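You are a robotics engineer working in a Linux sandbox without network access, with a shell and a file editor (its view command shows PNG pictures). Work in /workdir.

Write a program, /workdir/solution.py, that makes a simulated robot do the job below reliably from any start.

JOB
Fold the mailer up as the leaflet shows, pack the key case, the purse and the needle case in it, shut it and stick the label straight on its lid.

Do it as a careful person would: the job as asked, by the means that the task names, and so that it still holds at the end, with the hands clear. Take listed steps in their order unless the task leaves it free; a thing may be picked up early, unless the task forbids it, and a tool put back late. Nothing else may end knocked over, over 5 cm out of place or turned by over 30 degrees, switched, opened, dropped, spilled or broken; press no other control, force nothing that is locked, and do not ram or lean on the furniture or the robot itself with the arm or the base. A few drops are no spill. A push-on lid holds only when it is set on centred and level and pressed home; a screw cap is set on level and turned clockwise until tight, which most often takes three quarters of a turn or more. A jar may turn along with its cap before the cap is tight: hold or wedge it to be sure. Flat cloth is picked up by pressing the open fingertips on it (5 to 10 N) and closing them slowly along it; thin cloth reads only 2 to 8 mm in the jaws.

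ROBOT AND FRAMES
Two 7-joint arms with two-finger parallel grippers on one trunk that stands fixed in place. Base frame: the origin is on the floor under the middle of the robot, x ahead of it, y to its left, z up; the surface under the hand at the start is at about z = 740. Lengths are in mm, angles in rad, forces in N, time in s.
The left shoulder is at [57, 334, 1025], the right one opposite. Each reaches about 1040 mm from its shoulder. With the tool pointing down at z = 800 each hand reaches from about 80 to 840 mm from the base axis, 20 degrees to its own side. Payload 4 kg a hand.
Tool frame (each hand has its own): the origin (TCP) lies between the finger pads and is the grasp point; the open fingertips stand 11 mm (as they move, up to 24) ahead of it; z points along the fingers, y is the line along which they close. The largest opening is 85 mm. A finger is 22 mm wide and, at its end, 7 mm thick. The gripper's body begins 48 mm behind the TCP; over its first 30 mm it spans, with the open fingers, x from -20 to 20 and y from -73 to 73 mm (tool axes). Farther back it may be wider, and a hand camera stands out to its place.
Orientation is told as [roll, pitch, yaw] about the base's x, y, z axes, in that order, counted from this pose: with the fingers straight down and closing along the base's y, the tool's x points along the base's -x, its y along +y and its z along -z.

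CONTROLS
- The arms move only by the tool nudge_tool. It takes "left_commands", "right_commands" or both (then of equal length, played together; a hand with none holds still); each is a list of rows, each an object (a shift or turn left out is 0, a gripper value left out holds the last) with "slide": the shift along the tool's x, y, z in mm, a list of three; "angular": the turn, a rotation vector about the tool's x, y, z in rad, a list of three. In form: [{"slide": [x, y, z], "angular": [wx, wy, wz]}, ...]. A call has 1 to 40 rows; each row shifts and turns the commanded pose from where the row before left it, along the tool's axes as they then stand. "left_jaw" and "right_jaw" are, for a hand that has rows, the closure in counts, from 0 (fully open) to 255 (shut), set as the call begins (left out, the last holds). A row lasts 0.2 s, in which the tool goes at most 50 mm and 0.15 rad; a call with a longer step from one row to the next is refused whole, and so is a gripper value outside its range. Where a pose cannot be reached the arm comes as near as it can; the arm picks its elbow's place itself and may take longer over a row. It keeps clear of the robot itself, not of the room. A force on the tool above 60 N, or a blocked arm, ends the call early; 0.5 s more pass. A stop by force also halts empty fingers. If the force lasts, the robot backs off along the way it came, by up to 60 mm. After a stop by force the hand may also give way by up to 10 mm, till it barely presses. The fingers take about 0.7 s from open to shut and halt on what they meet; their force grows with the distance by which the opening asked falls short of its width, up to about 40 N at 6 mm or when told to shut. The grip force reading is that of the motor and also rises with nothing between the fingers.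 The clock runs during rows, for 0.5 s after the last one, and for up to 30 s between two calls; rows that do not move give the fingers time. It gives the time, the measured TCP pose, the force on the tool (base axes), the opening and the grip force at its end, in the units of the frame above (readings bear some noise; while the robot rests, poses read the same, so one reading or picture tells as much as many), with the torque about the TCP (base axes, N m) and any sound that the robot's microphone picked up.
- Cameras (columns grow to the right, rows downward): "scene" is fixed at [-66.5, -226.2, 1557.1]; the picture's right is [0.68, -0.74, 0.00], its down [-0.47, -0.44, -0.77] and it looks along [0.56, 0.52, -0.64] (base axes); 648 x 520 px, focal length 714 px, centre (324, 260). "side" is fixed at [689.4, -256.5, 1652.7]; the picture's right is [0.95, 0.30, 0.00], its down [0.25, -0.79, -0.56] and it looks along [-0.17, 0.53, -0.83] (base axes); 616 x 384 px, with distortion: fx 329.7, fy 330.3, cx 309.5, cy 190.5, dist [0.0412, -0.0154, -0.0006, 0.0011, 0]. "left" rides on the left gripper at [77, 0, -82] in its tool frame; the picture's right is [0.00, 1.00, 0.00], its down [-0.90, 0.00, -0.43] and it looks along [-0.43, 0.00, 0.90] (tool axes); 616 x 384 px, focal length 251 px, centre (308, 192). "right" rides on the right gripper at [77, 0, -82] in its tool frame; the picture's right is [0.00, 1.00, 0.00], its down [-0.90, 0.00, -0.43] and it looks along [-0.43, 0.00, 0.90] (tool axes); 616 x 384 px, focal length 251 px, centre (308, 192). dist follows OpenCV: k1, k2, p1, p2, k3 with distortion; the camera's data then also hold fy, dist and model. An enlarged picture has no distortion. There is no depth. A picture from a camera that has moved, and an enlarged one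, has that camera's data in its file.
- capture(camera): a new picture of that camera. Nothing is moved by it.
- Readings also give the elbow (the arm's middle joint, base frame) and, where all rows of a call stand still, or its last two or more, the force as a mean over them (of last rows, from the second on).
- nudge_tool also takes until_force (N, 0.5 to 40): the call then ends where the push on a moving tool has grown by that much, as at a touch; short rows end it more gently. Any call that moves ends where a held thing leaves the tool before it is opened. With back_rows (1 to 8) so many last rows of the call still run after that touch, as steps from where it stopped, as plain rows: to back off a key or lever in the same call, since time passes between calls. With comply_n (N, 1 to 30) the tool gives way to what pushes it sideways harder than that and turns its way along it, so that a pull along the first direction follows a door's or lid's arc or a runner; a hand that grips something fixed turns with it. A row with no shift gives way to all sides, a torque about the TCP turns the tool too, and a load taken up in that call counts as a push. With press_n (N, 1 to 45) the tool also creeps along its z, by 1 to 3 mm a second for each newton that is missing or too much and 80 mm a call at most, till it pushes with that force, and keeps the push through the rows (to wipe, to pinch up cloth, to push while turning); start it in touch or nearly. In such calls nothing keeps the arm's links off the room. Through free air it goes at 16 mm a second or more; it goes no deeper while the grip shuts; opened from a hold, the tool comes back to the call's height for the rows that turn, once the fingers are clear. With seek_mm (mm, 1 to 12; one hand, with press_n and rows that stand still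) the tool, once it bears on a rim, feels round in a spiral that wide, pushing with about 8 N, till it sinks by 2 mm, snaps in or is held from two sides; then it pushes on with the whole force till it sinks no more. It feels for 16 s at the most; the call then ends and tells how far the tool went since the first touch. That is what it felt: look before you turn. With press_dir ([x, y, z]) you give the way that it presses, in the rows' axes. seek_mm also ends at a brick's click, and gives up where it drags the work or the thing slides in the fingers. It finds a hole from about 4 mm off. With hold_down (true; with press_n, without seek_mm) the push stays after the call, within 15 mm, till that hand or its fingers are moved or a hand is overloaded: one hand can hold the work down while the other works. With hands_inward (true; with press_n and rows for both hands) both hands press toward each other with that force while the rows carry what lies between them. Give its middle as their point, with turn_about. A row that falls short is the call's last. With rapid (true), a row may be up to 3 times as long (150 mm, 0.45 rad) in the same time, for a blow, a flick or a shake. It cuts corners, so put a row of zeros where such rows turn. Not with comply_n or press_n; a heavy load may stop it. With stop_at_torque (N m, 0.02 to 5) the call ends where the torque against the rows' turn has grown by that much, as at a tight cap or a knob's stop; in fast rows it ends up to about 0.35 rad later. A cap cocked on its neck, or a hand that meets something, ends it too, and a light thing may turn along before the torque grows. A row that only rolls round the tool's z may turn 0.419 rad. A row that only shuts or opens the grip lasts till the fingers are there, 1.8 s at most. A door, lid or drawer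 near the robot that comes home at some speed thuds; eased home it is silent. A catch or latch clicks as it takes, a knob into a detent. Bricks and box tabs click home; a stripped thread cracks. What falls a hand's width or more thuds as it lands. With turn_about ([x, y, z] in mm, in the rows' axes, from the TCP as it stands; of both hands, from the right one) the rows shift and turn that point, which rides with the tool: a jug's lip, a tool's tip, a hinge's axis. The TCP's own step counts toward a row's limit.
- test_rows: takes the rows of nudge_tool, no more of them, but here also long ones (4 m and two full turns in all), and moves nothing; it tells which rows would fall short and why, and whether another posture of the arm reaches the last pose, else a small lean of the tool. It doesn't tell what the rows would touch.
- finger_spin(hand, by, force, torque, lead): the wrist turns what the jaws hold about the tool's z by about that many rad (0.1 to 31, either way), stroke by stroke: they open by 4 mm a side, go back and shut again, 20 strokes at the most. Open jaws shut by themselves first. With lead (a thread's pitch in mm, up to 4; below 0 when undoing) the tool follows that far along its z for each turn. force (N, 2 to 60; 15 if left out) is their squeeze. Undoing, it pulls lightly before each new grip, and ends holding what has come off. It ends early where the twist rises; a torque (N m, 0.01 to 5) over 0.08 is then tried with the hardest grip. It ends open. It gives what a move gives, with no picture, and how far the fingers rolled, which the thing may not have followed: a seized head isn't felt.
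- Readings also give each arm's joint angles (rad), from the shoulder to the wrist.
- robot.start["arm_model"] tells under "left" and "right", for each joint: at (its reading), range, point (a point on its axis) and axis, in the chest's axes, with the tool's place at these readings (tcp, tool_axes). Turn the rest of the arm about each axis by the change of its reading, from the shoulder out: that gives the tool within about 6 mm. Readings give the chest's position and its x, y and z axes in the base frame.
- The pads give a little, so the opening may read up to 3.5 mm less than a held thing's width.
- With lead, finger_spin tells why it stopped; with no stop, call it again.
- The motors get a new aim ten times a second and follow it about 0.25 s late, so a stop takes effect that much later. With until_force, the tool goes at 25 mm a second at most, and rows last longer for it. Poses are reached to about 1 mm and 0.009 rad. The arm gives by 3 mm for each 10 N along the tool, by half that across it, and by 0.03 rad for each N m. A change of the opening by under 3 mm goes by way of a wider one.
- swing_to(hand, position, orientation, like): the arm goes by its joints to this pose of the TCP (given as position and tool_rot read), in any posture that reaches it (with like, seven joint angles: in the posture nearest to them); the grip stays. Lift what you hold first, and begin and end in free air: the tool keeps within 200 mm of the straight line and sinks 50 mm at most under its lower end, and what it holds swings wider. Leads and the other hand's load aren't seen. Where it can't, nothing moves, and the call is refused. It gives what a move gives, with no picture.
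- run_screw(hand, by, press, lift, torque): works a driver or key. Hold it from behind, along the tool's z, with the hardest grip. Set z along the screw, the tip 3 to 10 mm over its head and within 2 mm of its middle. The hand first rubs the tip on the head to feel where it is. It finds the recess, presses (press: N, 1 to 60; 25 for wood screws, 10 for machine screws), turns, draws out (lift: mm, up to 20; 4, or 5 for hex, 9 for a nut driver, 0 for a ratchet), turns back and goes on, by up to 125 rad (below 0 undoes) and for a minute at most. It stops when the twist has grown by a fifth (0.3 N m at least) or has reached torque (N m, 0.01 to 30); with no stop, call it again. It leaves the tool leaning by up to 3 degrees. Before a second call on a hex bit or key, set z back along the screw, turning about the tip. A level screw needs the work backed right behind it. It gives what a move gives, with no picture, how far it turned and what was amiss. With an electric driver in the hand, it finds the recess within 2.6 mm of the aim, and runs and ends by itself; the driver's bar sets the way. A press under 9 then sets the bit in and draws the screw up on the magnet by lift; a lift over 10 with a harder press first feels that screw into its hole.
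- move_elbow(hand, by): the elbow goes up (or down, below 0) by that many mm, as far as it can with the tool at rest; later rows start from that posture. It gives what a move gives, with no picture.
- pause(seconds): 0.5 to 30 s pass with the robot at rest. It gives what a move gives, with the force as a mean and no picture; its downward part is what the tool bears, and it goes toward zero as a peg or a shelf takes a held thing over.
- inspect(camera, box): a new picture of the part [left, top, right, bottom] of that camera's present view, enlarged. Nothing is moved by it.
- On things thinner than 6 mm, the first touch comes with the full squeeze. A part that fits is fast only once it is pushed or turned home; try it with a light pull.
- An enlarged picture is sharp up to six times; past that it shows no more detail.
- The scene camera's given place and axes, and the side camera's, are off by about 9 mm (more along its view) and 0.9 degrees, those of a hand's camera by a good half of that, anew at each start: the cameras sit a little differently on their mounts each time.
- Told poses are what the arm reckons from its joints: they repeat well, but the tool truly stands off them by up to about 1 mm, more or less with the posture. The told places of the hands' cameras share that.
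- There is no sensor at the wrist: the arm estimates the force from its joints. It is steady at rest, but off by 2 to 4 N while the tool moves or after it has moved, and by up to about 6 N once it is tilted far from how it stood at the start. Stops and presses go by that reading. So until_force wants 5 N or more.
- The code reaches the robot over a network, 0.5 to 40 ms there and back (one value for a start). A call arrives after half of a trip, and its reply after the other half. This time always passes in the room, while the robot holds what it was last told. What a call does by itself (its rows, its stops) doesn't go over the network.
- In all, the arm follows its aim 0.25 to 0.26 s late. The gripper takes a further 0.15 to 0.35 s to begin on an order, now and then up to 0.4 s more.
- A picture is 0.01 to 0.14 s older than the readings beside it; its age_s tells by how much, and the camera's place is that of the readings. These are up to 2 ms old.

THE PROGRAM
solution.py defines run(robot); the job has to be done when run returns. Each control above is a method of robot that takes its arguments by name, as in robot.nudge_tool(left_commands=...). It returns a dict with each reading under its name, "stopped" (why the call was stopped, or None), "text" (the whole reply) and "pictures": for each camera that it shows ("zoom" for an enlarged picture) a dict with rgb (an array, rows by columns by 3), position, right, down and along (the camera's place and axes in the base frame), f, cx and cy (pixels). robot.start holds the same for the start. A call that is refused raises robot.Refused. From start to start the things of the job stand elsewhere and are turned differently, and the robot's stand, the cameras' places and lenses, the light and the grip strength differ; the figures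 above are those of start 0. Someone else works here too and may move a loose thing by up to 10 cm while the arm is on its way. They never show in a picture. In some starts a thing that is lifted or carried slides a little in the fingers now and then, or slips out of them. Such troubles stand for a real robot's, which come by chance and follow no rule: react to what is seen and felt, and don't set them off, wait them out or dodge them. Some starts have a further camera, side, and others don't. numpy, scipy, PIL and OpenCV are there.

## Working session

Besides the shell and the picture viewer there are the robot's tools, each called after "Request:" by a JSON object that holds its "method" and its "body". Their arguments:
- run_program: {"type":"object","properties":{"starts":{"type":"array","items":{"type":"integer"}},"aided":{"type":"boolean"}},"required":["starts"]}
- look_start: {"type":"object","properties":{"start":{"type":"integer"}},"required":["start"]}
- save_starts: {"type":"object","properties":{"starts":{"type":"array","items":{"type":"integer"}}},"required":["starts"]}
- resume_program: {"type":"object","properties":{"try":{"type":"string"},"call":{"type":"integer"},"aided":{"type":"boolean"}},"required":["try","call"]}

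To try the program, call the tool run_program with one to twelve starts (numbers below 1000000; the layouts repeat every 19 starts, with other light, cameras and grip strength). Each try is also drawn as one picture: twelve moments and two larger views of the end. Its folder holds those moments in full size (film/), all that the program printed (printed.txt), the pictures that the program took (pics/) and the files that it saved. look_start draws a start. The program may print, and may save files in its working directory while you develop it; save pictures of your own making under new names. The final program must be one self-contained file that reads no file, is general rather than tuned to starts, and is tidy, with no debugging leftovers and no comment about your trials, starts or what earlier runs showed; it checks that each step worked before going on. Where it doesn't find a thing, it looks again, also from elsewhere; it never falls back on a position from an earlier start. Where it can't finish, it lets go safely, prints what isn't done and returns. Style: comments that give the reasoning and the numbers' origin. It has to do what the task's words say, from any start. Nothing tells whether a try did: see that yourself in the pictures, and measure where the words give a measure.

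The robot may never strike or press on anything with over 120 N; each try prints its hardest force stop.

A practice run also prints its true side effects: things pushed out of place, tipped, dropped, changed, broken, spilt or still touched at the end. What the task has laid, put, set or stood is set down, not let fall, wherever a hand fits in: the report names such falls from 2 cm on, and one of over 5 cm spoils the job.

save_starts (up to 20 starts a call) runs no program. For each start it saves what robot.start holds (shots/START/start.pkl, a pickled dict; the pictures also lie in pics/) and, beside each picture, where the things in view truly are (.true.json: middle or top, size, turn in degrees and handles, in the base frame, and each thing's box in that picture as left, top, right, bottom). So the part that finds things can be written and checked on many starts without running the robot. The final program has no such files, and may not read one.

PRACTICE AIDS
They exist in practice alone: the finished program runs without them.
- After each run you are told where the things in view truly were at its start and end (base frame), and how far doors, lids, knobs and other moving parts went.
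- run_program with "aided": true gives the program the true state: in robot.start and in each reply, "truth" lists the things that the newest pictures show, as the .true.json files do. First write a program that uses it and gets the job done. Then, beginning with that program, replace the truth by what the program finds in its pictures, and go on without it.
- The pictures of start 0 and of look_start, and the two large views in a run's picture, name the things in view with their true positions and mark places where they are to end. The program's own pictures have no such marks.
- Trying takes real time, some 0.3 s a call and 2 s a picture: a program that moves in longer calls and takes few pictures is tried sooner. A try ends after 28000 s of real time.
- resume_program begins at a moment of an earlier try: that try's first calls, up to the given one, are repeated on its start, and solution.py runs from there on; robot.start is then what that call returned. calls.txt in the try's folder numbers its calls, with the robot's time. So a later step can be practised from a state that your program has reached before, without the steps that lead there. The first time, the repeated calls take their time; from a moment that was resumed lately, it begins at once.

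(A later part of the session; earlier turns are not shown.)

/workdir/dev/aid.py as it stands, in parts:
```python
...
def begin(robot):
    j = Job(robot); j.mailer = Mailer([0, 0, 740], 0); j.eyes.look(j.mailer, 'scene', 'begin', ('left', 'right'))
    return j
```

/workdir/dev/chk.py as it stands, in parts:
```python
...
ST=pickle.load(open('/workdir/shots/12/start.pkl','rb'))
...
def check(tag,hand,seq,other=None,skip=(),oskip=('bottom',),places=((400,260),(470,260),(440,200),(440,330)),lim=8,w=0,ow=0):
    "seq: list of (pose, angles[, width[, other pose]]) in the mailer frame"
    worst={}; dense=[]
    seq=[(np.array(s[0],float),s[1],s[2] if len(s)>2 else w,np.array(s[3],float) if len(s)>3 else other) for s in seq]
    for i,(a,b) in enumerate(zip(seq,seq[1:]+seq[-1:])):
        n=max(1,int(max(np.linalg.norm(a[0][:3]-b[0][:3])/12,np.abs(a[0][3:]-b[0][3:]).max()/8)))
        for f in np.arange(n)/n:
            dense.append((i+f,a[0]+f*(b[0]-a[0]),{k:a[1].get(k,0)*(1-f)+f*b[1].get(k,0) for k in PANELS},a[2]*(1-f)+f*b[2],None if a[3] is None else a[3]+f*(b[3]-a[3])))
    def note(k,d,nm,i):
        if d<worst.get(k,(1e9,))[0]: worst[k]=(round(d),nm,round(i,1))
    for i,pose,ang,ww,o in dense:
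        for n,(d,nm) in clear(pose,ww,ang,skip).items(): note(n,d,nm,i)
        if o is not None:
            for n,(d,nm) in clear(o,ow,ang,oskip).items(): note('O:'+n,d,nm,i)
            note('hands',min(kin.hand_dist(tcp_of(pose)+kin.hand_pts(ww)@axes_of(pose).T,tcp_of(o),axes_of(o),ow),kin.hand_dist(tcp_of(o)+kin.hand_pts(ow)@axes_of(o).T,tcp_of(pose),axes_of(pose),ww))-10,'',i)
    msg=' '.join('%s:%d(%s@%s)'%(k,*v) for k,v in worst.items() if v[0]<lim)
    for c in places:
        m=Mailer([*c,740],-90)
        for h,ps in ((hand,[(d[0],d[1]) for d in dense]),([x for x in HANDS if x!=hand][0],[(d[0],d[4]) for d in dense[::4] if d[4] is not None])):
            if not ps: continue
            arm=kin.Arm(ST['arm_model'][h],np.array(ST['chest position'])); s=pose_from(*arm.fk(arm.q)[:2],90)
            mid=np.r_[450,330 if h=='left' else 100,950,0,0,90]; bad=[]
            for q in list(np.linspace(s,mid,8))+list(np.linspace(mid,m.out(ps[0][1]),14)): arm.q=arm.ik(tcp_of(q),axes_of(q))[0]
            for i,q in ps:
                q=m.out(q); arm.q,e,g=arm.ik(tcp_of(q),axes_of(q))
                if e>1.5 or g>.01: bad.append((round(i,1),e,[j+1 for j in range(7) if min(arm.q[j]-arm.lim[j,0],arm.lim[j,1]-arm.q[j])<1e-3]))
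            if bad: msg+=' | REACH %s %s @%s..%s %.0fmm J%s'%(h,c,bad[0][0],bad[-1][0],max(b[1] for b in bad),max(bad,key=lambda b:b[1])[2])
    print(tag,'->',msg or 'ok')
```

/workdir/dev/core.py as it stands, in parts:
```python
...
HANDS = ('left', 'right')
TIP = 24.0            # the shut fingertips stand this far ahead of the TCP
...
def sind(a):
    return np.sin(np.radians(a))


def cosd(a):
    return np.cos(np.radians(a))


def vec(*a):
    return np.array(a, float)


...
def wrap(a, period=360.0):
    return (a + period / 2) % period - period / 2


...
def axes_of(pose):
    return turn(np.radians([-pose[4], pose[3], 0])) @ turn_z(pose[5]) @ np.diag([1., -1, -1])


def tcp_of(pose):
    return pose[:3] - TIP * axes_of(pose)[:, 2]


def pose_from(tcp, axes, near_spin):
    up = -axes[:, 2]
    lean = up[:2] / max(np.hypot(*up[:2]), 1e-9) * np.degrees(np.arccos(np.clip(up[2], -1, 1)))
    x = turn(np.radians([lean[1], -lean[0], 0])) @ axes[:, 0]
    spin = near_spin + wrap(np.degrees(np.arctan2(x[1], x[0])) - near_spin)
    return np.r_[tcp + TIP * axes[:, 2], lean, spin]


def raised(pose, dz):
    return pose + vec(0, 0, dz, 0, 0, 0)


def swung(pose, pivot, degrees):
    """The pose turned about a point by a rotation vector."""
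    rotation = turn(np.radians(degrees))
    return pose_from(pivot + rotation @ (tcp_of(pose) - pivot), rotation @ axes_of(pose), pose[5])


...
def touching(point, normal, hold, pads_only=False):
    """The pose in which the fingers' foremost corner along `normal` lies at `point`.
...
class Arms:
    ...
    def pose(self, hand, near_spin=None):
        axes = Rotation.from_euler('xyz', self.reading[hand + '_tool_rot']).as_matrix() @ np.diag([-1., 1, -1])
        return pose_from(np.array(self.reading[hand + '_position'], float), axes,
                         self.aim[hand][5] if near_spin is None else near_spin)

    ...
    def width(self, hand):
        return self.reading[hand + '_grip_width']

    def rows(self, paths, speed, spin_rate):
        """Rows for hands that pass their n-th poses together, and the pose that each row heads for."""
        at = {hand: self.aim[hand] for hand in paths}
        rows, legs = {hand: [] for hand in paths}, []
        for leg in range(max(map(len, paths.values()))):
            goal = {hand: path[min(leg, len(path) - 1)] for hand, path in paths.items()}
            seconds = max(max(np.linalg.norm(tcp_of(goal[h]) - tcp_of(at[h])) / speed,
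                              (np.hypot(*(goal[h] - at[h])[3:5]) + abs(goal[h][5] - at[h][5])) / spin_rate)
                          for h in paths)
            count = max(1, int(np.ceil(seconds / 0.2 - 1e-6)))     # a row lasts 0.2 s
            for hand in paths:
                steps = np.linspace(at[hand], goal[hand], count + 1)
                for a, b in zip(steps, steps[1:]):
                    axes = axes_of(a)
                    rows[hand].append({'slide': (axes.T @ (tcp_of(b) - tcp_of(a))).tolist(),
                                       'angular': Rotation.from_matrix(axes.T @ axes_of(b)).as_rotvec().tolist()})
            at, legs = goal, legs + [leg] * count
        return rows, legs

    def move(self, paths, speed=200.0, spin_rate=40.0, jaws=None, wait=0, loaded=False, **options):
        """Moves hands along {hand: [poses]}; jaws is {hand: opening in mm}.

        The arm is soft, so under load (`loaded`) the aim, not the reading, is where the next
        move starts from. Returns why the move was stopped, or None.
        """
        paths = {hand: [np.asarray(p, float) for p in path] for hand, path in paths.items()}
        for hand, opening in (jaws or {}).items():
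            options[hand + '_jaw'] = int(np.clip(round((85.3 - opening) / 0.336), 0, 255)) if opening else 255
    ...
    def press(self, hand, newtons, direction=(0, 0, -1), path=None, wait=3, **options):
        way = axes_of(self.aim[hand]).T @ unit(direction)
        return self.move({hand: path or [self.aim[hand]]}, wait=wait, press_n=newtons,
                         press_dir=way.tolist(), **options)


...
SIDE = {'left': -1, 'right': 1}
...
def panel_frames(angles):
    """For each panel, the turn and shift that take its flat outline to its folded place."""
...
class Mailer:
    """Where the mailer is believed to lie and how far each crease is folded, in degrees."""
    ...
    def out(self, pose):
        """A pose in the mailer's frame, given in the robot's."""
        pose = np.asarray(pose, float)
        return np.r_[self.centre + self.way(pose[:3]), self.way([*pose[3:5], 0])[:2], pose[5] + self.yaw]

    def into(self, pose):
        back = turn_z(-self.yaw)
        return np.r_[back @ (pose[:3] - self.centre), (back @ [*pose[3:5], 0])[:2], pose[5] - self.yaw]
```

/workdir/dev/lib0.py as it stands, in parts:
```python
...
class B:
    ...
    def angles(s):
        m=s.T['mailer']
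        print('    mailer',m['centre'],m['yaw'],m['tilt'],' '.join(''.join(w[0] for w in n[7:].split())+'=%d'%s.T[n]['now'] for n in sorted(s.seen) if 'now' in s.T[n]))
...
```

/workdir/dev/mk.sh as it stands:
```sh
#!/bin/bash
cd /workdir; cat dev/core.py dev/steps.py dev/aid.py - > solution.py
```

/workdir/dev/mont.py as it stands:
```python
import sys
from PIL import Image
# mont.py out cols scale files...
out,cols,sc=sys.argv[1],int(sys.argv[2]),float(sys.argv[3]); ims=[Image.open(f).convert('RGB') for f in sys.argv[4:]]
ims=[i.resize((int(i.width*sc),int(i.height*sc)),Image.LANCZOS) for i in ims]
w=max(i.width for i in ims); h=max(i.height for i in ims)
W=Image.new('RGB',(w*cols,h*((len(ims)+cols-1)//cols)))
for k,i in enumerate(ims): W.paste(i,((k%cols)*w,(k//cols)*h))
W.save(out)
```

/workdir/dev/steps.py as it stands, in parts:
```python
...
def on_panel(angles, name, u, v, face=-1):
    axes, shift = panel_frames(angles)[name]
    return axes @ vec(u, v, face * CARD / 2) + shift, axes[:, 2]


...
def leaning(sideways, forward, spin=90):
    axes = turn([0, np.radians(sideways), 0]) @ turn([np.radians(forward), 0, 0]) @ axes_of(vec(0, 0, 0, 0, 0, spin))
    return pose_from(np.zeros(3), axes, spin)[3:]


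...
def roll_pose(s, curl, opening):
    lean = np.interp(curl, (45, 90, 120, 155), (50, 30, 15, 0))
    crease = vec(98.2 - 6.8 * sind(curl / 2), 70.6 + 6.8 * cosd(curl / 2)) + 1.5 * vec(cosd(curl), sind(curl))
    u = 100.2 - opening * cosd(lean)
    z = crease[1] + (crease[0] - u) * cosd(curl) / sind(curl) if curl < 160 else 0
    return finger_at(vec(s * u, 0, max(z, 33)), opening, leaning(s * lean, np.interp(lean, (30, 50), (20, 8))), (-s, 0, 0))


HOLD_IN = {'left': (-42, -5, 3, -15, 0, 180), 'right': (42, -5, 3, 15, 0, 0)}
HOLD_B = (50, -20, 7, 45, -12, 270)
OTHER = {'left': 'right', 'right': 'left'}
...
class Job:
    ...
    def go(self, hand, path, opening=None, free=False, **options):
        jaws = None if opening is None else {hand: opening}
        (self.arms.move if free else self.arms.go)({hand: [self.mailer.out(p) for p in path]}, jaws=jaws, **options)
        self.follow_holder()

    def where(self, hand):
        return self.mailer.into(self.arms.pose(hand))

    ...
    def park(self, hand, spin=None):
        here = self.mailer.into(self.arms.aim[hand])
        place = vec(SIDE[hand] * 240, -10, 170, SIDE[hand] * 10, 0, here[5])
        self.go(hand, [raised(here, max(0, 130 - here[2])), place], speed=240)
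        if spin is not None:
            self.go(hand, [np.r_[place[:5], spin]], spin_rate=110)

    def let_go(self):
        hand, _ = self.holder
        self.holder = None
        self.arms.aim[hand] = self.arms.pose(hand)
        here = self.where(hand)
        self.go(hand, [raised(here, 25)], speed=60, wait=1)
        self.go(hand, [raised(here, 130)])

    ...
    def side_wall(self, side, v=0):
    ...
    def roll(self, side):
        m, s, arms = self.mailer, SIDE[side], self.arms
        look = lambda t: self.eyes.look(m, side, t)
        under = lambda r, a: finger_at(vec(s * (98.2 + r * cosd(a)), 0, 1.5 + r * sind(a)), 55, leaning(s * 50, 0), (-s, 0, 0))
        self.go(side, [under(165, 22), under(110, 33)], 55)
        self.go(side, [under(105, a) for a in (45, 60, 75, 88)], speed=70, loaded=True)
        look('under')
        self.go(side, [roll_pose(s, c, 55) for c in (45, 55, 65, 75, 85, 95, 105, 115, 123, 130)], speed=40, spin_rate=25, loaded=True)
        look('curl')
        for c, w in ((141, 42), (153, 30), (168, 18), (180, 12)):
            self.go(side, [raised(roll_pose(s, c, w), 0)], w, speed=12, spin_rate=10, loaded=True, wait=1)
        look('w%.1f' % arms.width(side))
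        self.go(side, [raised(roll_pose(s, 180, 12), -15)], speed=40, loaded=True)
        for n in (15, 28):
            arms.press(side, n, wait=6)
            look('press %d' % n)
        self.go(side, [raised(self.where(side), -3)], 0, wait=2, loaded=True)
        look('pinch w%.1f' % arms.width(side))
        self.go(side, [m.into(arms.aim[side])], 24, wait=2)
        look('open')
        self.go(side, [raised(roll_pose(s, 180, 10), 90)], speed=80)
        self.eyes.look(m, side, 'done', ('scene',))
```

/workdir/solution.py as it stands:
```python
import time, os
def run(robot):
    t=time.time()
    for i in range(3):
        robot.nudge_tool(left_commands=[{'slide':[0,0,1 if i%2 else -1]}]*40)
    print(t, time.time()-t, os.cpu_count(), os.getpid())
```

```bash
cd /workdir; cat > tmp/c4.py <<'EOF'
import sys; sys.path[:0]=['/workdir/dev']
from chk import *
exec(open('/workdir/dev/steps.py').read().split('class Job')[0])
B={'front':89,'back':89,'lid':1,'flap':10}
for s in HANDS:
    B.update({s+' front ear':90,s+' back ear':90,s+' outer':90,s+' top':90,s+' inner':90})
PL=((425,270),(465,270),(445,250),(445,300))
for lean in (20,25):
  for v0 in (0,6):
    h=leaning(0,lean)
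    check('place %d %d'%(lean,v0),'left',[(np.r_[-200,0,130,h],B,50),(np.r_[0,v0-12,110,h],B,50),(np.r_[0,v0-4,70,h],B,50),(np.r_[0,v0,30,h],B,50),(np.r_[0,v0,5,h],B,62)],skip=('bottom',),places=PL,lim=12)
def wing_pose(s,L,b,a=88,d=42,lean=0,back=0):
    side='left' if s<0 else 'right'
    A,t=panel_frames({'back':90,'lid':L,side+' wing':b})[side+' wing']
    tip=A@vec(s*(87+d),130.2+a,0)+t+vec(0,back,0)
    z=A@vec(s*sind(lean),-cosd(lean),0); x=A@vec(-s*cosd(lean),-sind(lean),0)
    R=np.stack([x,np.cross(z,x),z],1)
    return pose_from(tip-TIP*z,R,90)
for s,h in ((-1,'left'),(1,'right')):
    an=lambda L,b:dict(B,back=90,lid=L,**{'left wing':b,'right wing':b})
    seq=[(raised(wing_pose(s,0,0),60),an(0,0),50,raised(wing_pose(-s,0,0),60))]+[(wing_pose(s,L,b),an(L,b),3,wing_pose(-s,L,b)) for L,b in ((0,0),(0,30),(0,60),(0,96),(20,96),(35,96),(50,96))]
    print([q[0].round() for q in seq])
    check('wing '+h,h,seq,skip=(h+' wing',),oskip=(OTHER[h]+' wing',),places=PL+((520,270),(550,270),(580,270)),lim=12,ow=3)
EOF
python3 tmp/c4.py
```

```text
place 20 0 -> flap:11(camera@2.0)
place 20 6 -> lid:7(camera@3.0) flap:5(camera@1.7)
place 25 0 -> front:8(knuckle@4.0)
place 25 6 -> ok
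[array([-129.,   61.,  218.,    0.,    0.,    0.]), array([-129.,   61.,  158.,   -0.,    0.,    0.]), array([-123.,   40.,  158.,   -0.,    0.,   30.]), array([-108.,   25.,  158.,   -0.,    0.,   60.]), array([-83.,  20., 158.,  -0.,   0.,  96.]), array([-83.,  -8., 139.,  -0., -20.,  96.]), array([-83., -23., 118.,  -0., -35.,  96.]), array([-83., -33.,  95.,  -0., -50.,  96.])]
wing left -> flap:8(knuckle@4.5) O:flap:8(knuckle@4.5) | REACH left (425, 270) @6.0..7.0 69mm J[4] | REACH left (465, 270) @6.0..7.0 52mm J[4] | REACH left (445, 250) @6.0..7.0 65mm J[4] | REACH left (445, 300) @6.0..7.0 53mm J[4] | REACH left (520, 270) @6.5..7.0 32mm J[4] | REACH right (520, 270) @0.0..0.0 8mm J[4] | REACH left (550, 270) @7.0..7.0 29mm J[4] | REACH right (550, 270) @0.0..3.2 19mm J[4] | REACH right (580, 270) @0.0..3.2 30mm J[4]
[array([129.,  61., 218.,   0.,   0., 180.]), array([129.,  61., 158.,  -0.,   0., 180.]), array([123.,  40., 158.,  -0.,   0., 150.]), array([108.,  25., 158.,  -0.,   0., 120.]), array([ 83.,  20., 158.,  -0.,   0.,  84.]), array([ 83.,  -8., 139.,  -0., -20.,  84.]), array([ 83., -23., 118.,  -0., -35.,  84.]), array([ 83., -33.,  95.,  -0., -50.,  84.])]
wing right -> flap:8(knuckle@4.5) O:flap:8(knuckle@4.5) | REACH left (425, 270) @6.5..6.5 47mm J[4] | REACH left (465, 270) @6.5..6.5 33mm J[4] | REACH left (445, 250) @6.5..6.5 46mm J[4] | REACH left (445, 300) @6.5..6.5 36mm J[4] | REACH right (520, 270) @0.0..0.6 8mm J[4] | REACH left (520, 270) @6.5..6.5 9mm J[4] | REACH right (550, 270) @0.0..4.0 19mm J[4] | REACH right (580, 270) @0.0..4.0 30mm J[4]
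```

```bash
cd /workdir; cat > tmp/c5.py <<'EOF'
import sys; sys.path[:0]=['/workdir/dev']
from chk import *
exec(open('/workdir/dev/steps.py').read().split('class Job')[0])
src=open('/workdir/tmp/c4.py').read()
exec(src[src.index('def wing_pose'):src.index('for s,h in')])
def err(h,path):
    arm=kin.Arm(ST['arm_model'][h],np.array(ST['chest position'])); s=pose_from(*arm.fk(arm.q)[:2],0)
    for q in np.linspace(s,path[0],10): arm.q,e,g=arm.ik(tcp_of(q),axes_of(q))
    w=0
    for q in path: arm.q,e,g=arm.ik(tcp_of(q),axes_of(q)); w=max(w,e)
    return w,arm.q
for lean,L in ((0,45),(10,45),(10,50),(15,48)):
    print('lean',lean,'L',L)
    for cy in (220,260,300,340):
        o=[]
        for cx in (500,540,580,620):
            m=Mailer([cx,cy,740],-90)
            e,q=err('left',[m.out(wing_pose(-1,l,96,lean=lean)) for l in np.linspace(L-15,L,4)]); f,_=err('right',[m.out(wing_pose(1,L,96,lean=lean))])
            o.append('%2d/%2d(j4 %.2f)'%(e,f,q[3]))
        print('  ',cy,o)
print(ST['arm_model']['left']['range'])
EOF
python3 tmp/c5.py
```

```text
lean 0 L 45
   220 ['30/ 0(j4 2.53)', ' 7/ 0(j4 2.53)', ' 0/ 0(j4 2.49)', ' 0/ 0(j4 2.36)']
   260 ['28/ 0(j4 2.53)', ' 7/ 0(j4 2.53)', ' 0/ 0(j4 2.48)', ' 0/ 0(j4 2.36)']
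   300 ['20/ 0(j4 2.53)', ' 4/ 0(j4 2.53)', ' 0/ 0(j4 2.46)', ' 0/ 0(j4 2.34)']
   340 ['14/ 0(j4 2.53)', ' 0/ 0(j4 2.53)', ' 0/ 0(j4 2.42)', ' 0/ 0(j4 2.30)']
lean 10 L 45
   220 [' 0/ 0(j4 2.53)', ' 0/ 0(j4 2.44)', ' 0/ 0(j4 2.32)', ' 0/ 0(j4 2.19)']
   260 [' 0/ 0(j4 2.53)', ' 0/ 0(j4 2.43)', ' 0/ 0(j4 2.31)', ' 0/ 0(j4 2.19)']
   300 [' 0/ 0(j4 2.52)', ' 0/ 0(j4 2.41)', ' 0/ 0(j4 2.29)', ' 0/ 0(j4 2.17)']
   340 [' 0/ 0(j4 2.47)', ' 0/ 0(j4 2.37)', ' 0/ 0(j4 2.25)', ' 0/ 0(j4 2.13)']
lean 10 L 50
   220 ['15/ 0(j4 2.53)', ' 0/ 0(j4 2.53)', ' 0/ 0(j4 2.42)', ' 0/ 0(j4 2.29)']
   260 ['14/ 0(j4 2.53)', ' 0/ 0(j4 2.53)', ' 0/ 0(j4 2.41)', ' 0/ 0(j4 2.29)']
   300 ['12/ 0(j4 2.53)', ' 0/ 0(j4 2.51)', ' 0/ 0(j4 2.39)', ' 0/ 0(j4 2.27)']
   340 [' 4/ 0(j4 2.53)', ' 0/ 0(j4 2.46)', ' 0/ 0(j4 2.35)', ' 0/ 0(j4 2.23)']
lean 15 L 48
   220 [' 0/ 0(j4 2.53)', ' 0/ 0(j4 2.41)', ' 0/ 0(j4 2.29)', ' 0/ 0(j4 2.16)']
   260 [' 0/ 0(j4 2.52)', ' 0/ 0(j4 2.40)', ' 0/ 0(j4 2.28)', ' 0/ 0(j4 2.16)']
   300 [' 0/ 0(j4 2.49)', ' 0/ 0(j4 2.38)', ' 0/ 0(j4 2.26)', ' 0/ 0(j4 2.14)']
   340 [' 0/ 0(j4 2.45)', ' 0/ 0(j4 2.34)', ' 0/ 0(j4 2.22)', ' 0/ 0(j4 2.11)']
[[-3.05433, 3.05433], [-2.19911, 2.19911], [-3.05433, 3.05433], [0.03491, 2.53073], [-3.05433, 3.05433], [-2.04204, 2.04204], [-3.05433, 3.05433]]
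```

```bash
cd /workdir; python3 - <<'EOF'
s=open('dev/steps.py').read()
a=s.index("        self.go(side, [raised(roll_pose(s, 180, 12), -15)]")
s=s[:a]+'''        self.lock(side)

    def lock(self, side):
        m, s, arms = self.mailer, SIDE[side], self.arms
        look = lambda t: self.eyes.look(m, side, t)
        seat = np.r_[s * 94, 5, 20, leaning(0, 30)]
        self.go(side, [seat], speed=30, spin_rate=15, loaded=True)
        arms.press(side, 6, wait=3)
        self.go(side, [swung(self.where(side), vec(s * 94, 0, 74), (0, -s * 7, 0))], spin_rate=7, wait=1, loaded=True)
        look('swung')
        arms.press(side, 45, wait=8)
        look('pressed')
        arms.press(side, 45, wait=4, jaws={side: 19})
        look('loosened')
        here = self.where(side)
        self.go(side, [swung(raised(here, 14), vec(s * 94, 0, 74), (0, s * 5, 0))], 24, speed=40)
        self.go(side, [raised(seat, 100)], speed=120)
        self.eyes.look(m, side, 'locked', ('scene',))

    def pack(self, name, level):
        m, arms = self.mailer, self.arms
        t = self.eyes.T[name]
        (x, y, _), (length, width, height) = t['centre'], t['size']
        spin = wrap(t['yaw'], 180)
        grip = vec(x, y, 742, -25 * cosd(spin), -25 * sind(spin), spin)
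        arms.go({'left': [raised(grip, 130), raised(grip, 30)]}, jaws={'left': min(85, width + 30)}, spin_rate=70)
        self.eyes.look(m, 'left', 'over item')
        arms.go({'left': [grip]}, speed=80)
        arms.go({'left': [grip]}, jaws={'left': width - 8}, wait=4)
        print(name, arms.width('left'), arms.reading['left_grasp_force'])
        hold = leaning(0, 25)
        arms.go({'left': [raised(grip, 130)]})
        self.go('left', [np.r_[-190, -10, 130, hold]], spin_rate=60)
        self.eyes.look(m, 'left', 'carried')
        print(arms.width('left'), self.eyes.T[name])
        self.go('left', [np.r_[0, -6, 120, hold], np.r_[0, 2, 72, hold], np.r_[0, 6, level + 10, hold]], speed=150)
        self.go('left', [np.r_[0, 6, level - 3, hold]], free=True, speed=20, until_force=6)
        self.go('left', [self.where('left')], width + 14, wait=3)
        self.go('left', [np.r_[0, 2, 72, hold], np.r_[0, -6, 120, hold]], speed=150)
        self.eyes.look(m, 'left', 'packed')
        print(self.eyes.T[name])
        self.go('left', [np.r_[-190, -10, 140, hold]])
        return level + height

    def both(self, paths, **options):
        self.arms.go({h: [self.mailer.out(p) for p in path] for h, path in paths.items()}, **options)

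    def wings(self, lid=42):
        m, arms = self.mailer, self.arms
        look = lambda t: self.eyes.look(m, 'left', t, ('right', 'scene'))
        back = m.angles['back']
        upright = 90 - back
        slide = max(0, 565 - m.centre[0])
        for side in HANDS:
            self.park(side, wing_pose(side, back, upright, 0)[5])
        grip = {h: wing_pose(h, back, upright, 0) for h in HANDS}
        self.both({h: [raised(p, 60) + vec(SIDE[h] * 80, 0, 0, 0, 0, 0), raised(p, 50), p] for h, p in grip.items()}, jaws=dict(left=60, right=60))
        look('astride')
        self.both({h: [p] for h, p in grip.items()}, jaws=dict(left=0, right=0), wait=4)
        print(arms.width('left'), arms.width('right'))
        self.both({h: [wing_pose(h, back, upright, b) for b in range(12, 97, 12)] for h in HANDS}, loaded=True)
        look('wings in')
        self.both({h: [wing_pose(h, back, upright + f * lid, 96) + vec(0, f * slide, 0, 0, 0, 0) for f in np.linspace(0.1, 1, 10)] for h in HANDS}, loaded=True, speed=60, spin_rate=20)
        look('lowered')
        at = {h: m.into(arms.aim[h]) for h in HANDS}
        self.both({h: [p] for h, p in at.items()}, jaws=dict(left=30, right=30), wait=3)
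        away = {h: p + np.r_[-45 * axes_of(p)[:, 2], 0, 0, 0] for h, p in at.items()}
        self.both({h: [p, np.r_[SIDE[h] * 200, p[1], 170, 0, -20, 90]] for h, p in away.items()}, speed=150)
        look('released')

    def shut(self, lid=42):
        m, arms = self.mailer, self.arms
        look = lambda t: self.eyes.look(m, 'left', t, ('right', 'scene'))
        back = m.angles['back']
        chain = lambda L, f=0: {'back': back, 'lid': 90 - back + L, 'flap': f}
        top = lambda L: touching(*on_panel(chain(L), 'lid', 55, 130.2 + 80), (38, -5, 90))

        def tuck(L, f, r):
            return touching(*on_panel(chain(L, f), 'flap', -30, 249.6 + r), (0, np.interp(L + f, (50, 125, 150), (30, 0, -3)), 90))
        self.both({'right': [top(lid - 25) + vec(60, 0, 30, 0, 0, 0), top(lid - 2)],
                   'left': [raised(tuck(lid, -5, 52), 40), tuck(lid, -5, 52)]}, jaws=dict(left=0, right=0), speed=150)
        look('set')
        for part in (range(5, 56, 10), list(range(65, 106, 10)) + [112]):
            self.both({'left': [tuck(lid, f, 53 - f / 11) for f in part]}, speed=50, loaded=True)
            look('flap')
        Ls = np.linspace(lid, 68, 7)
        self.both({'left': [tuck(L, 112, np.interp(L, (lid, 68), (43, 36))) for L in Ls], 'right': [top(L) for L in Ls]}, speed=40, loaded=True)
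        look('entered')
        self.both({'left': [tuck(68, 112, 36) + vec(0, -30, 5, 0, 0, 0), (-150, -80, 170, 0, 0, 90)]})
        self.both({'right': [top(L) for L in (74, 80, 85, 88)]}, speed=40, loaded=True)
        look('88')
        arms.press('right', 10, wait=5)
        look('pressed')
        self.both({'right': [raised(self.where('right'), 20), (200, 0, 170, 10, 0, 90)]})
        look('shut')
'''
s=s.replace('''HOLD_IN = {''','''def wing_pose(side, back, lid, fold):
    s, name = SIDE[side], side + ' wing'
    axes, shift = panel_frames({'back': back, 'lid': lid, name: fold})[name]
    x, z = axes @ vec(-s, 0, 0), axes @ vec(0, -1, 0)
    tip = axes @ vec(s * (87 + 42), 130.2 + 84, 0) + shift
    return pose_from(tip - TIP * z, np.stack([x, np.cross(z, x), z], 1), 90)


HOLD_IN = {''')
open('dev/steps.py','w').write(s)
EOF
cat > tmp/c6.py <<'EOF'
import sys; sys.path[:0]=['/workdir/dev']
from chk import *
exec(open('/workdir/dev/steps.py').read().split('class Job')[0])
B={'front':89,'back':87,'left wing':89,'right wing':89}
for s in HANDS:
    B.update({s+' front ear':90,s+' back ear':90,s+' outer':90,s+' top':90,s+' inner':90})
back=87; lid=42
chain = lambda L, f=0: dict(B,**{'back': back, 'lid': 90 - back + L, 'flap': f})
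top = lambda L: touching(*on_panel(chain(L), 'lid', 55, 130.2 + 80), (38, -5, 90))
def tuck(L, f, r):
    return touching(*on_panel(chain(L, f), 'flap', -30, 249.6 + r), (0, np.interp(L + f, (50, 125, 150), (30, 0, -3)), 90))
seq=[(tuck(lid,f,53-f/11),chain(lid,f),0,top(lid)) for f in range(-5,113,9)]+[(tuck(L,112,np.interp(L,(lid,68),(43,36))),chain(L,112),0,top(L)) for L in np.linspace(lid,68,5)]
print(np.array([s[0] for s in seq]).round())
check('tuck','left',seq,skip=('flap',),oskip=('lid',),places=((565,250),(565,300)),lim=15)
EOF
python3 tmp/c6.py
dev/mk.sh <<'EOF'
def run(robot):
    j=begin(robot); m=j.mailer; arms=j.arms
    arms.aim['right']=arms.pose('right',0); arms.aim['left']=arms.pose('left',90)
    j.holder='left',arms.pose('left')[:2]
    j.lock('right')
    j.let_go()
    j.park('left',90); j.park('right',HOLD_IN['right'][5]); j.hold('right',HOLD_IN['right'])
    j.side_wall('left')
    j.let_go(); j.park('right'); j.park('left')
    j.eyes.look(m,'scene','walls done',('left',))
    level=5
    for n in ('key case','purse','needle case'): level=j.pack(n,level)
    j.wings()
    j.shut()
EOF
```

```text
[[-30. -36. 197.   0.  30.  90.]
 [-30. -42. 191.   0.  30.  90.]
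 [-30. -47. 185.   0.  28.  90.]
 [-30. -55. 180.   0.  24.  90.]
 [-30. -72. 179.   0.  21.  90.]
 [-30. -74. 171.   0.  17.  90.]
 [-30. -74. 162.   0.  14.  90.]
 [-30. -73. 154.   0.  10.  90.]
 [-30. -71. 146.   0.   6.  90.]
 [-30. -67. 139.   0.   3.  90.]
 [-30. -63. 133.   0.  -0.  90.]
 [-30. -58. 128.   0.  -1.  90.]
 [-30. -52. 124.   0.  -2.  90.]
 [-30. -46. 121.   0.  -3.  90.]
 [-30. -46. 120.   0.  -3.  90.]
 [-30. -51. 110.   0.  -3.  90.]
 [-30. -54. 100.   0.  -3.  90.]
 [-30. -57.  89.   0.  -3.  90.]
 [-30. -58.  78.   0.  -3.  90.]]
tuck -> lid:0(link1@18.0) flap:0(link1@18.0) O:lid:14(link1@0.0) O:right wing:14(backing@14.0) front:6(pad@18.0)
```

```bash
cd /workdir; sed -i 's/(50, 125, 150), (30, 0, -3)/(50, 125, 180), (45, 0, -14)/' dev/steps.py tmp/c6.py; python3 tmp/c6.py | tail -1; sed -i 's/(50, 125, 150), (30, 0, -3)/(50, 125, 180), (45, 0, -14)/' solution.py
```

```text
tuck -> lid:7(link1@18.0) flap:7(link1@18.0) O:lid:14(link1@0.0) O:right wing:14(backing@14.0) front:3(pad@18.0) | REACH left (565, 250) @0.0..2.0 14mm J[6] | REACH left (565, 300) @0.0..2.0 58mm J[6]
```

Request:
{"method": "resume_program", "body": {"try": "032_start12", "call": 240, "aided": true}}

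```text
start 12: the program crashed; ended at 575 s after 72 calls; force stops 0; side effects: none; picture: runs/038_start12/film.png
truly, at the start (base frame, mm): mailer middle [516.0, 251.0, 741.0], turned -89.0 degrees; key case middle [454.0, 633.0, 748.0], turned 70.0 degrees; mailer inside top [520.0, 251.0, 743.0], turned -89.0 degrees; purse middle [682.0, 603.0, 749.0], turned 159.0 degrees; needle case middle [645.0, 478.0, 748.0], turned 106.0 degrees; label middle [651.0, 0.0, 815.0], turned -75.0 degrees; mailer right front ear middle [425.0, 126.0, 741.0], turned to -0.0 degrees (shut 90.0, open 0.0); mailer left inner wall middle [511.0, 459.0, 741.0], turned to 0.0 degrees (shut 90.0, open 0.0); mailer right wall top middle [521.0, 80.0, 741.0], turned to 0.0 degrees (shut 90.0, open 0.0); mailer right inner wall middle [521.0, 43.0, 741.0], turned to 0.0 degrees (shut 90.0, open 0.0); mailer right outer wall middle [520.0, 118.0, 741.0], turned to 0.0 degrees (shut 90.0, open 0.0); mailer left wall top middle [512.0, 421.0, 741.0], turned to 0.0 degrees (shut 90.0, open 0.0); mailer front wall middle [421.0, 248.0, 741.0], turned to 0.0 degrees (shut 90.0, open 0.0); mailer left outer wall middle [513.0, 384.0, 741.0], turned to 0.0 degrees (shut 90.0, open 0.0); mailer left front ear middle [419.0, 371.0, 741.0], turned to -0.0 degrees (shut 90.0, open 0.0); mailer left back ear middle [608.0, 375.0, 741.0], turned to 0.0 degrees (shut 90.0, open 0.0)
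truly, at the end (base frame, mm): mailer middle [463.0, 269.0, 741.0], turned -92.0 degrees; key case middle [454.0, 633.0, 748.0], turned 70.0 degrees; mailer inside top [467.0, 269.0, 743.0], turned -92.0 degrees; purse middle [682.0, 603.0, 749.0], turned 159.0 degrees; needle case middle [645.0, 478.0, 748.0], turned 106.0 degrees; label middle [650.0, 0.0, 815.0], turned -75.0 degrees; mailer right lid wing middle [529.0, 154.0, 871.0], turned to 0.3 degrees (shut 90.0, open 0.0); mailer left lid wing middle [536.0, 380.0, 871.0], turned to 0.3 degrees (shut 90.0, open 0.0); mailer right wall top middle [460.0, 174.0, 810.0], turned to 93.0 degrees (shut 90.0, open 0.0); mailer left wall top middle [466.0, 364.0, 810.0], turned to 93.7 degrees (shut 90.0, open 0.0); mailer right outer wall middle [460.0, 170.0, 776.0], turned to 89.6 degrees (shut 90.0, open 0.0); mailer left outer wall middle [466.0, 367.0, 776.0], turned to 89.6 degrees (shut 90.0, open 0.0); mailer right front ear middle [425.0, 175.0, 776.0], turned to 89.5 degrees (shut 90.0, open 0.0); mailer right inner wall middle [460.0, 178.0, 776.0], turned to 86.4 degrees (shut 90.0, open 0.0); mailer right back ear middle [496.0, 173.0, 776.0], turned to 89.5 degrees (shut 90.0, open 0.0); mailer left front ear middle [431.0, 365.0, 776.0], turned to 89.5 degrees (shut 90.0, open 0.0)
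truly, parts that move: mailer right front ear turns from 90 (shut) to 0 (open) degrees: -0 at the start, -0 to 89.5 on the way, 89.5 at the end; mailer left inner wall turns from 90 (shut) to 0 (open) degrees: 0 at the start, 0 to 139.1 on the way, 85.7 at the end; mailer right wall top turns from 90 (shut) to 0 (open) degrees: 0 at the start, 0 to 94.2 on the way, 93 at the end; mailer right inner wall turns from 90 (shut) to 0 (open) degrees: 0 at the start, 0 to 126 on the way, 86.4 at the end; mailer right outer wall turns from 90 (shut) to 0 (open) degrees: 0 at the start, 0 to 90.4 on the way, 89.6 at the end; mailer left wall top turns from 90 (shut) to 0 (open) degrees: 0 at the start, -0.4 to 95 on the way, 93.7 at the end; mailer front wall turns from 90 (shut) to 0 (open) degrees: 0 at the start, 0 to 88.1 on the way, 88.1 at the end; mailer left outer wall turns from 90 (shut) to 0 (open) degrees: 0 at the start, 0 to 90.4 on the way, 89.6 at the end
[463 268] y-92 p [-261   -1   39] F [ 1  0 -1] li=14
hooked      t526 c[463 268] y-92 p [-171    0   94] F [-4  4  0] lt=8 li=25 rfe=90
outer up    t531 c[463 268] y-92 p [-70   0 121] F [-3  3  2] lo=82 lt=6 li=22
outer free  t534 c[463 269] y-92 p [-254   -1   89] F [-3  2  1] lt=1 li=15
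under       t538 c[463 269] y-92 p [-115    0   83] F [-5  3  1] lo=84 lt=3 li=18 lbe=89
curl        t544 c[463 269] y-92 p [-72   3  27] F [-1  3  2] lo=89 lt=13 li=117 lfe=90
   STOP stopped in row 4 (left hand): the held thing left the tool; the commanded pose is now the measured one
w14.3       t553 c[464 270] y-92 p [-93   0  33] F [ 2  1 -1] lo=90 lt=46 li=126 lbe=90 rt=93
   STOP stopped in row 7 (left hand): the held thing left the tool; the commanded pose is now the measured one
swung       t559 c[464 271] y-92 p [-97   5  20] F [ 7  0 -2] lt=59 li=120
pressed     t561 c[464 271] y-92 p [-97   5  14] F [ 7 -5 43] lt=82 li=98 heard: click, click
loosened    t563 c[464 271] y-92 p [-98   5  13] F [ 7 -6 46] lt=95 li=85
locked      t566 c[464 271] y-92 p [-97   4 115] F [1 1 3] lt=94
walls done  t575 c[463 269] y-92 p [-242   -9  169] F [-2  2  0] 
Traceback (most recent call last):
  File "solution.py", line 693, in run
    for n in ('key case','purse','needle case'): level=j.pack(n,level)
                                                       ~~~~~~^^^^^^^^^
  File "solution.py", line 564, in pack
    arms.go({'left': [raised(grip, 130), raised(grip, 30)]}, jaws={'left': min(85, width + 30)}, spin_rate=70)
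    ~~~~~~~^^^^^^^^^^^^^^^^^^^^^^^^^^^^^^^^^^^^^^^^^^^^^^^^^^^^^^^^^^^^^^^^^^^^^^^^^^^^^^^^^^^^^^^^^^^^^^^^^^^
  File "solution.py", line 177, in go
    stopped = self.move(paths, **options)
  File "solution.py", line 156, in move
    reply = self.note(self.robot.nudge_tool(
                      ~~~~~~~~~~~~~~~~~~~~~^
Refused: row 1 steps farther than a row can; nothing moved
```

```bash
cd /workdir; head -30 runs/038_start12/printed.txt; tail -8 runs/038_start12/calls.txt; python3 dev/mont.py tmp/a.png 2 1.2 runs/038_start12/v*walls_done_scene.png runs/038_start12/v*walls_done_left.png runs/038_start12/v*locked_left.png runs/038_start12/v*locked_right.png
```

```text
begin       t476 c[462 268] y-92 p [-42  -3   5] F [ 0 -2 31] front=88 back=86 lfe=86 lbe=86 ro=90 rt=48 ri=125 rbe=90
   STOP stopped in row 4 (right hand): the held thing left the tool; the commanded pose is now the measured one
swung       t483 c[462 268] y-92 p [97  4 18] F [0 0 3] rt=60 ri=120
pressed     t486 c[462 268] y-92 p [96  4 15] F [ 12 -10  45] rt=80 ri=100 heard: click, click
loosened    t488 c[462 268] y-92 p [95  4 13] F [ 11 -10  45] rt=94 ri=86
locked      t491 c[462 268] y-92 p [ 98   5 103] F [ 1  0 -2] 
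before      t508 c[462 268] y-92 p [-254    0   61] F [1 1 2] 
prise [ 9.2 10.2  6.3] 11.0
prised      t521 c[463 268] y-92 p [-261   -1   39] F [ 1  0 -1] li=14
hooked      t526 c[463 268] y-92 p [-171    0   94] F [-4  4  0] lt=8 li=25 rfe=90
outer up    t531 c[463 268] y-92 p [-70   0 121] F [-3  3  2] lo=82 lt=6 li=22
outer free  t534 c[463 269] y-92 p [-254   -1   89] F [-3  2  1] lt=1 li=15
under       t538 c[463 269] y-92 p [-115    0   83] F [-5  3  1] lo=84 lt=3 li=18 lbe=89
curl        t544 c[463 269] y-92 p [-72   3  27] F [-1  3  2] lo=89 lt=13 li=117 lfe=90
   STOP stopped in row 4 (left hand): the held thing left the tool; the commanded pose is now the measured one
w14.3       t553 c[464 270] y-92 p [-93   0  33] F [ 2  1 -1] lo=90 lt=46 li=126 lbe=90 rt=93
   STOP stopped in row 7 (left hand): the held thing left the tool; the commanded pose is now the measured one
swung       t559 c[464 271] y-92 p [-97   5  20] F [ 7  0 -2] lt=59 li=120
pressed     t561 c[464 271] y-92 p [-97   5  14] F [ 7 -5 43] lt=82 li=98 heard: click, click
loosened    t563 c[464 271] y-92 p [-98   5  13] F [ 7 -6 46] lt=95 li=85
locked      t566 c[464 271] y-92 p [-97   4 115] F [1 1 3] lt=94
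walls done  t575 c[463 269] y-92 p [-242   -9  169] F [-2  2  0] 
Traceback (most recent call last):
  File "solution.py", line 693, in run
    for n in ('key case','purse','needle case'): level=j.pack(n,level)
                                                       ~~~~~~^^^^^^^^^
304 566.4 s capture
305 566.6 s capture
306 568.1 s nudge_tool
307 569.6 s nudge_tool
308 571.4 s nudge_tool
309 575.0 s nudge_tool
310 575.0 s capture
311 575.2 s capture
```

View /workdir/tmp/a.png

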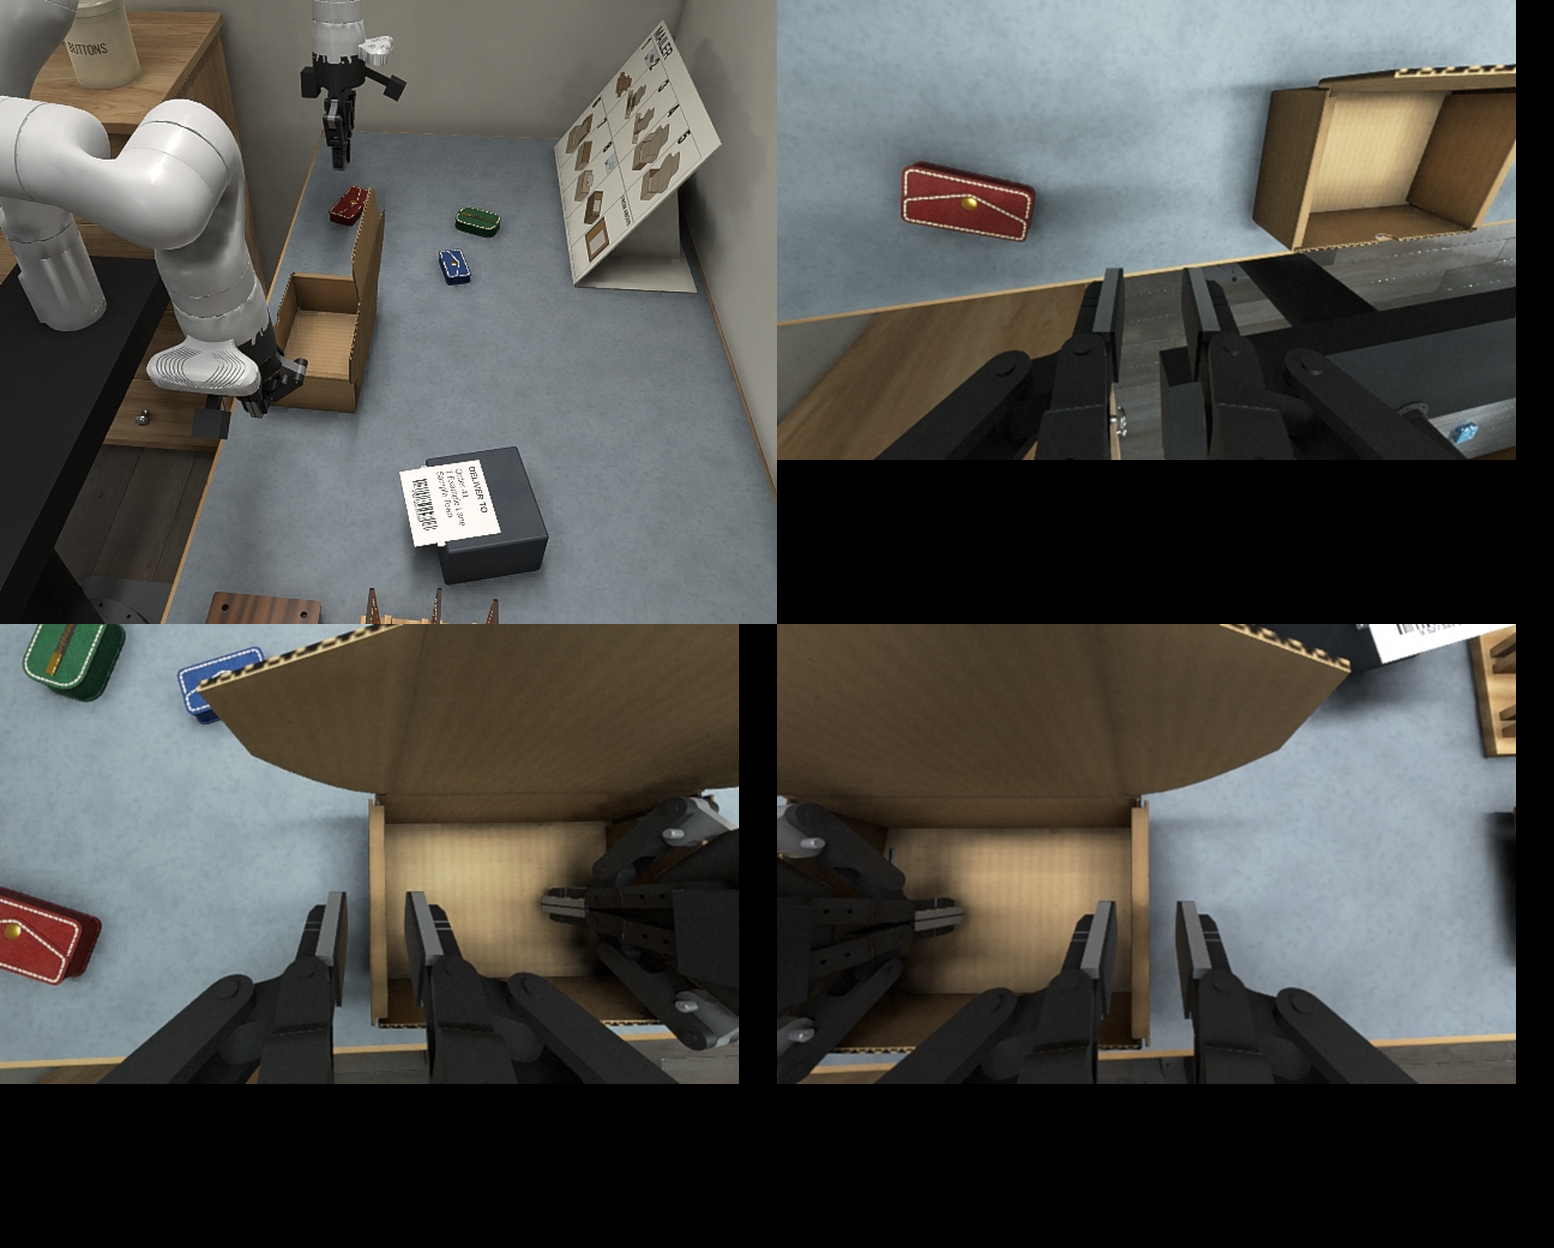

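```bash
cd /workdir; python3 - <<'EOF'
s=open('dev/core.py').read()
old=s[s.index("            seconds = max(max("):s.index("            count = max(1")]
new='''            seconds = 0.0
            for hand in paths:
                change = np.abs(goal[hand] - at[hand])
                # A row turns 0.15 rad at most (43 degrees a second), a pure roll 0.419 rad.
                rate = spin_rate or (115.0 if change[:5].max() < 1e-6 else 42.0)
                seconds = max(seconds, np.linalg.norm(tcp_of(goal[hand]) - tcp_of(at[hand])) / speed,
                              (np.hypot(*change[3:5]) + change[5]) / rate)
'''
s=s.replace(old,new).replace("speed=200.0, spin_rate=40.0","speed=200.0, spin_rate=None")
open('dev/core.py','w').write(s)
s=open('dev/steps.py').read()
s=s.replace(", spin_rate=70)",")").replace(", spin_rate=60)",")").replace(", spin_rate=110)",")")
old=s[s.index("            return touching(*on_panel(chain(L, f), 'flap'"):s.index("        self.both({'right': [top(lid - 25)")]
new='''            hold = (0, np.interp(L + f, (50, 125, 180), (22, 0, -14)), 90)
            return np.r_[on_panel(chain(L, f), 'flap', -30, 249.6 + r)[0] - 11 * axes_of(np.r_[0, 0, 0, hold])[:, 0], hold]
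'''
s=s.replace(old,new)
s=s.replace("raised(tuck(lid, -5, 52), 40), tuck(lid, -5, 52)]","raised(tuck(lid, -10, 50), 40), tuck(lid, -10, 50)]").replace("53 - f / 11","51 - f / 14")
open('dev/steps.py','w').write(s)
EOF
dev/mk.sh <<'EOF'
def run(robot):
    j=begin(robot); m=j.mailer; arms=j.arms
    arms.aim['right']=arms.pose('right',-90); arms.aim['left']=arms.pose('left',0)
    m.angles['back']=86.1
    level=5
    for n in ('key case','purse','needle case'): level=j.pack(n,level)
    j.wings()
    j.shut()
EOF
```

```text
(no output)
```

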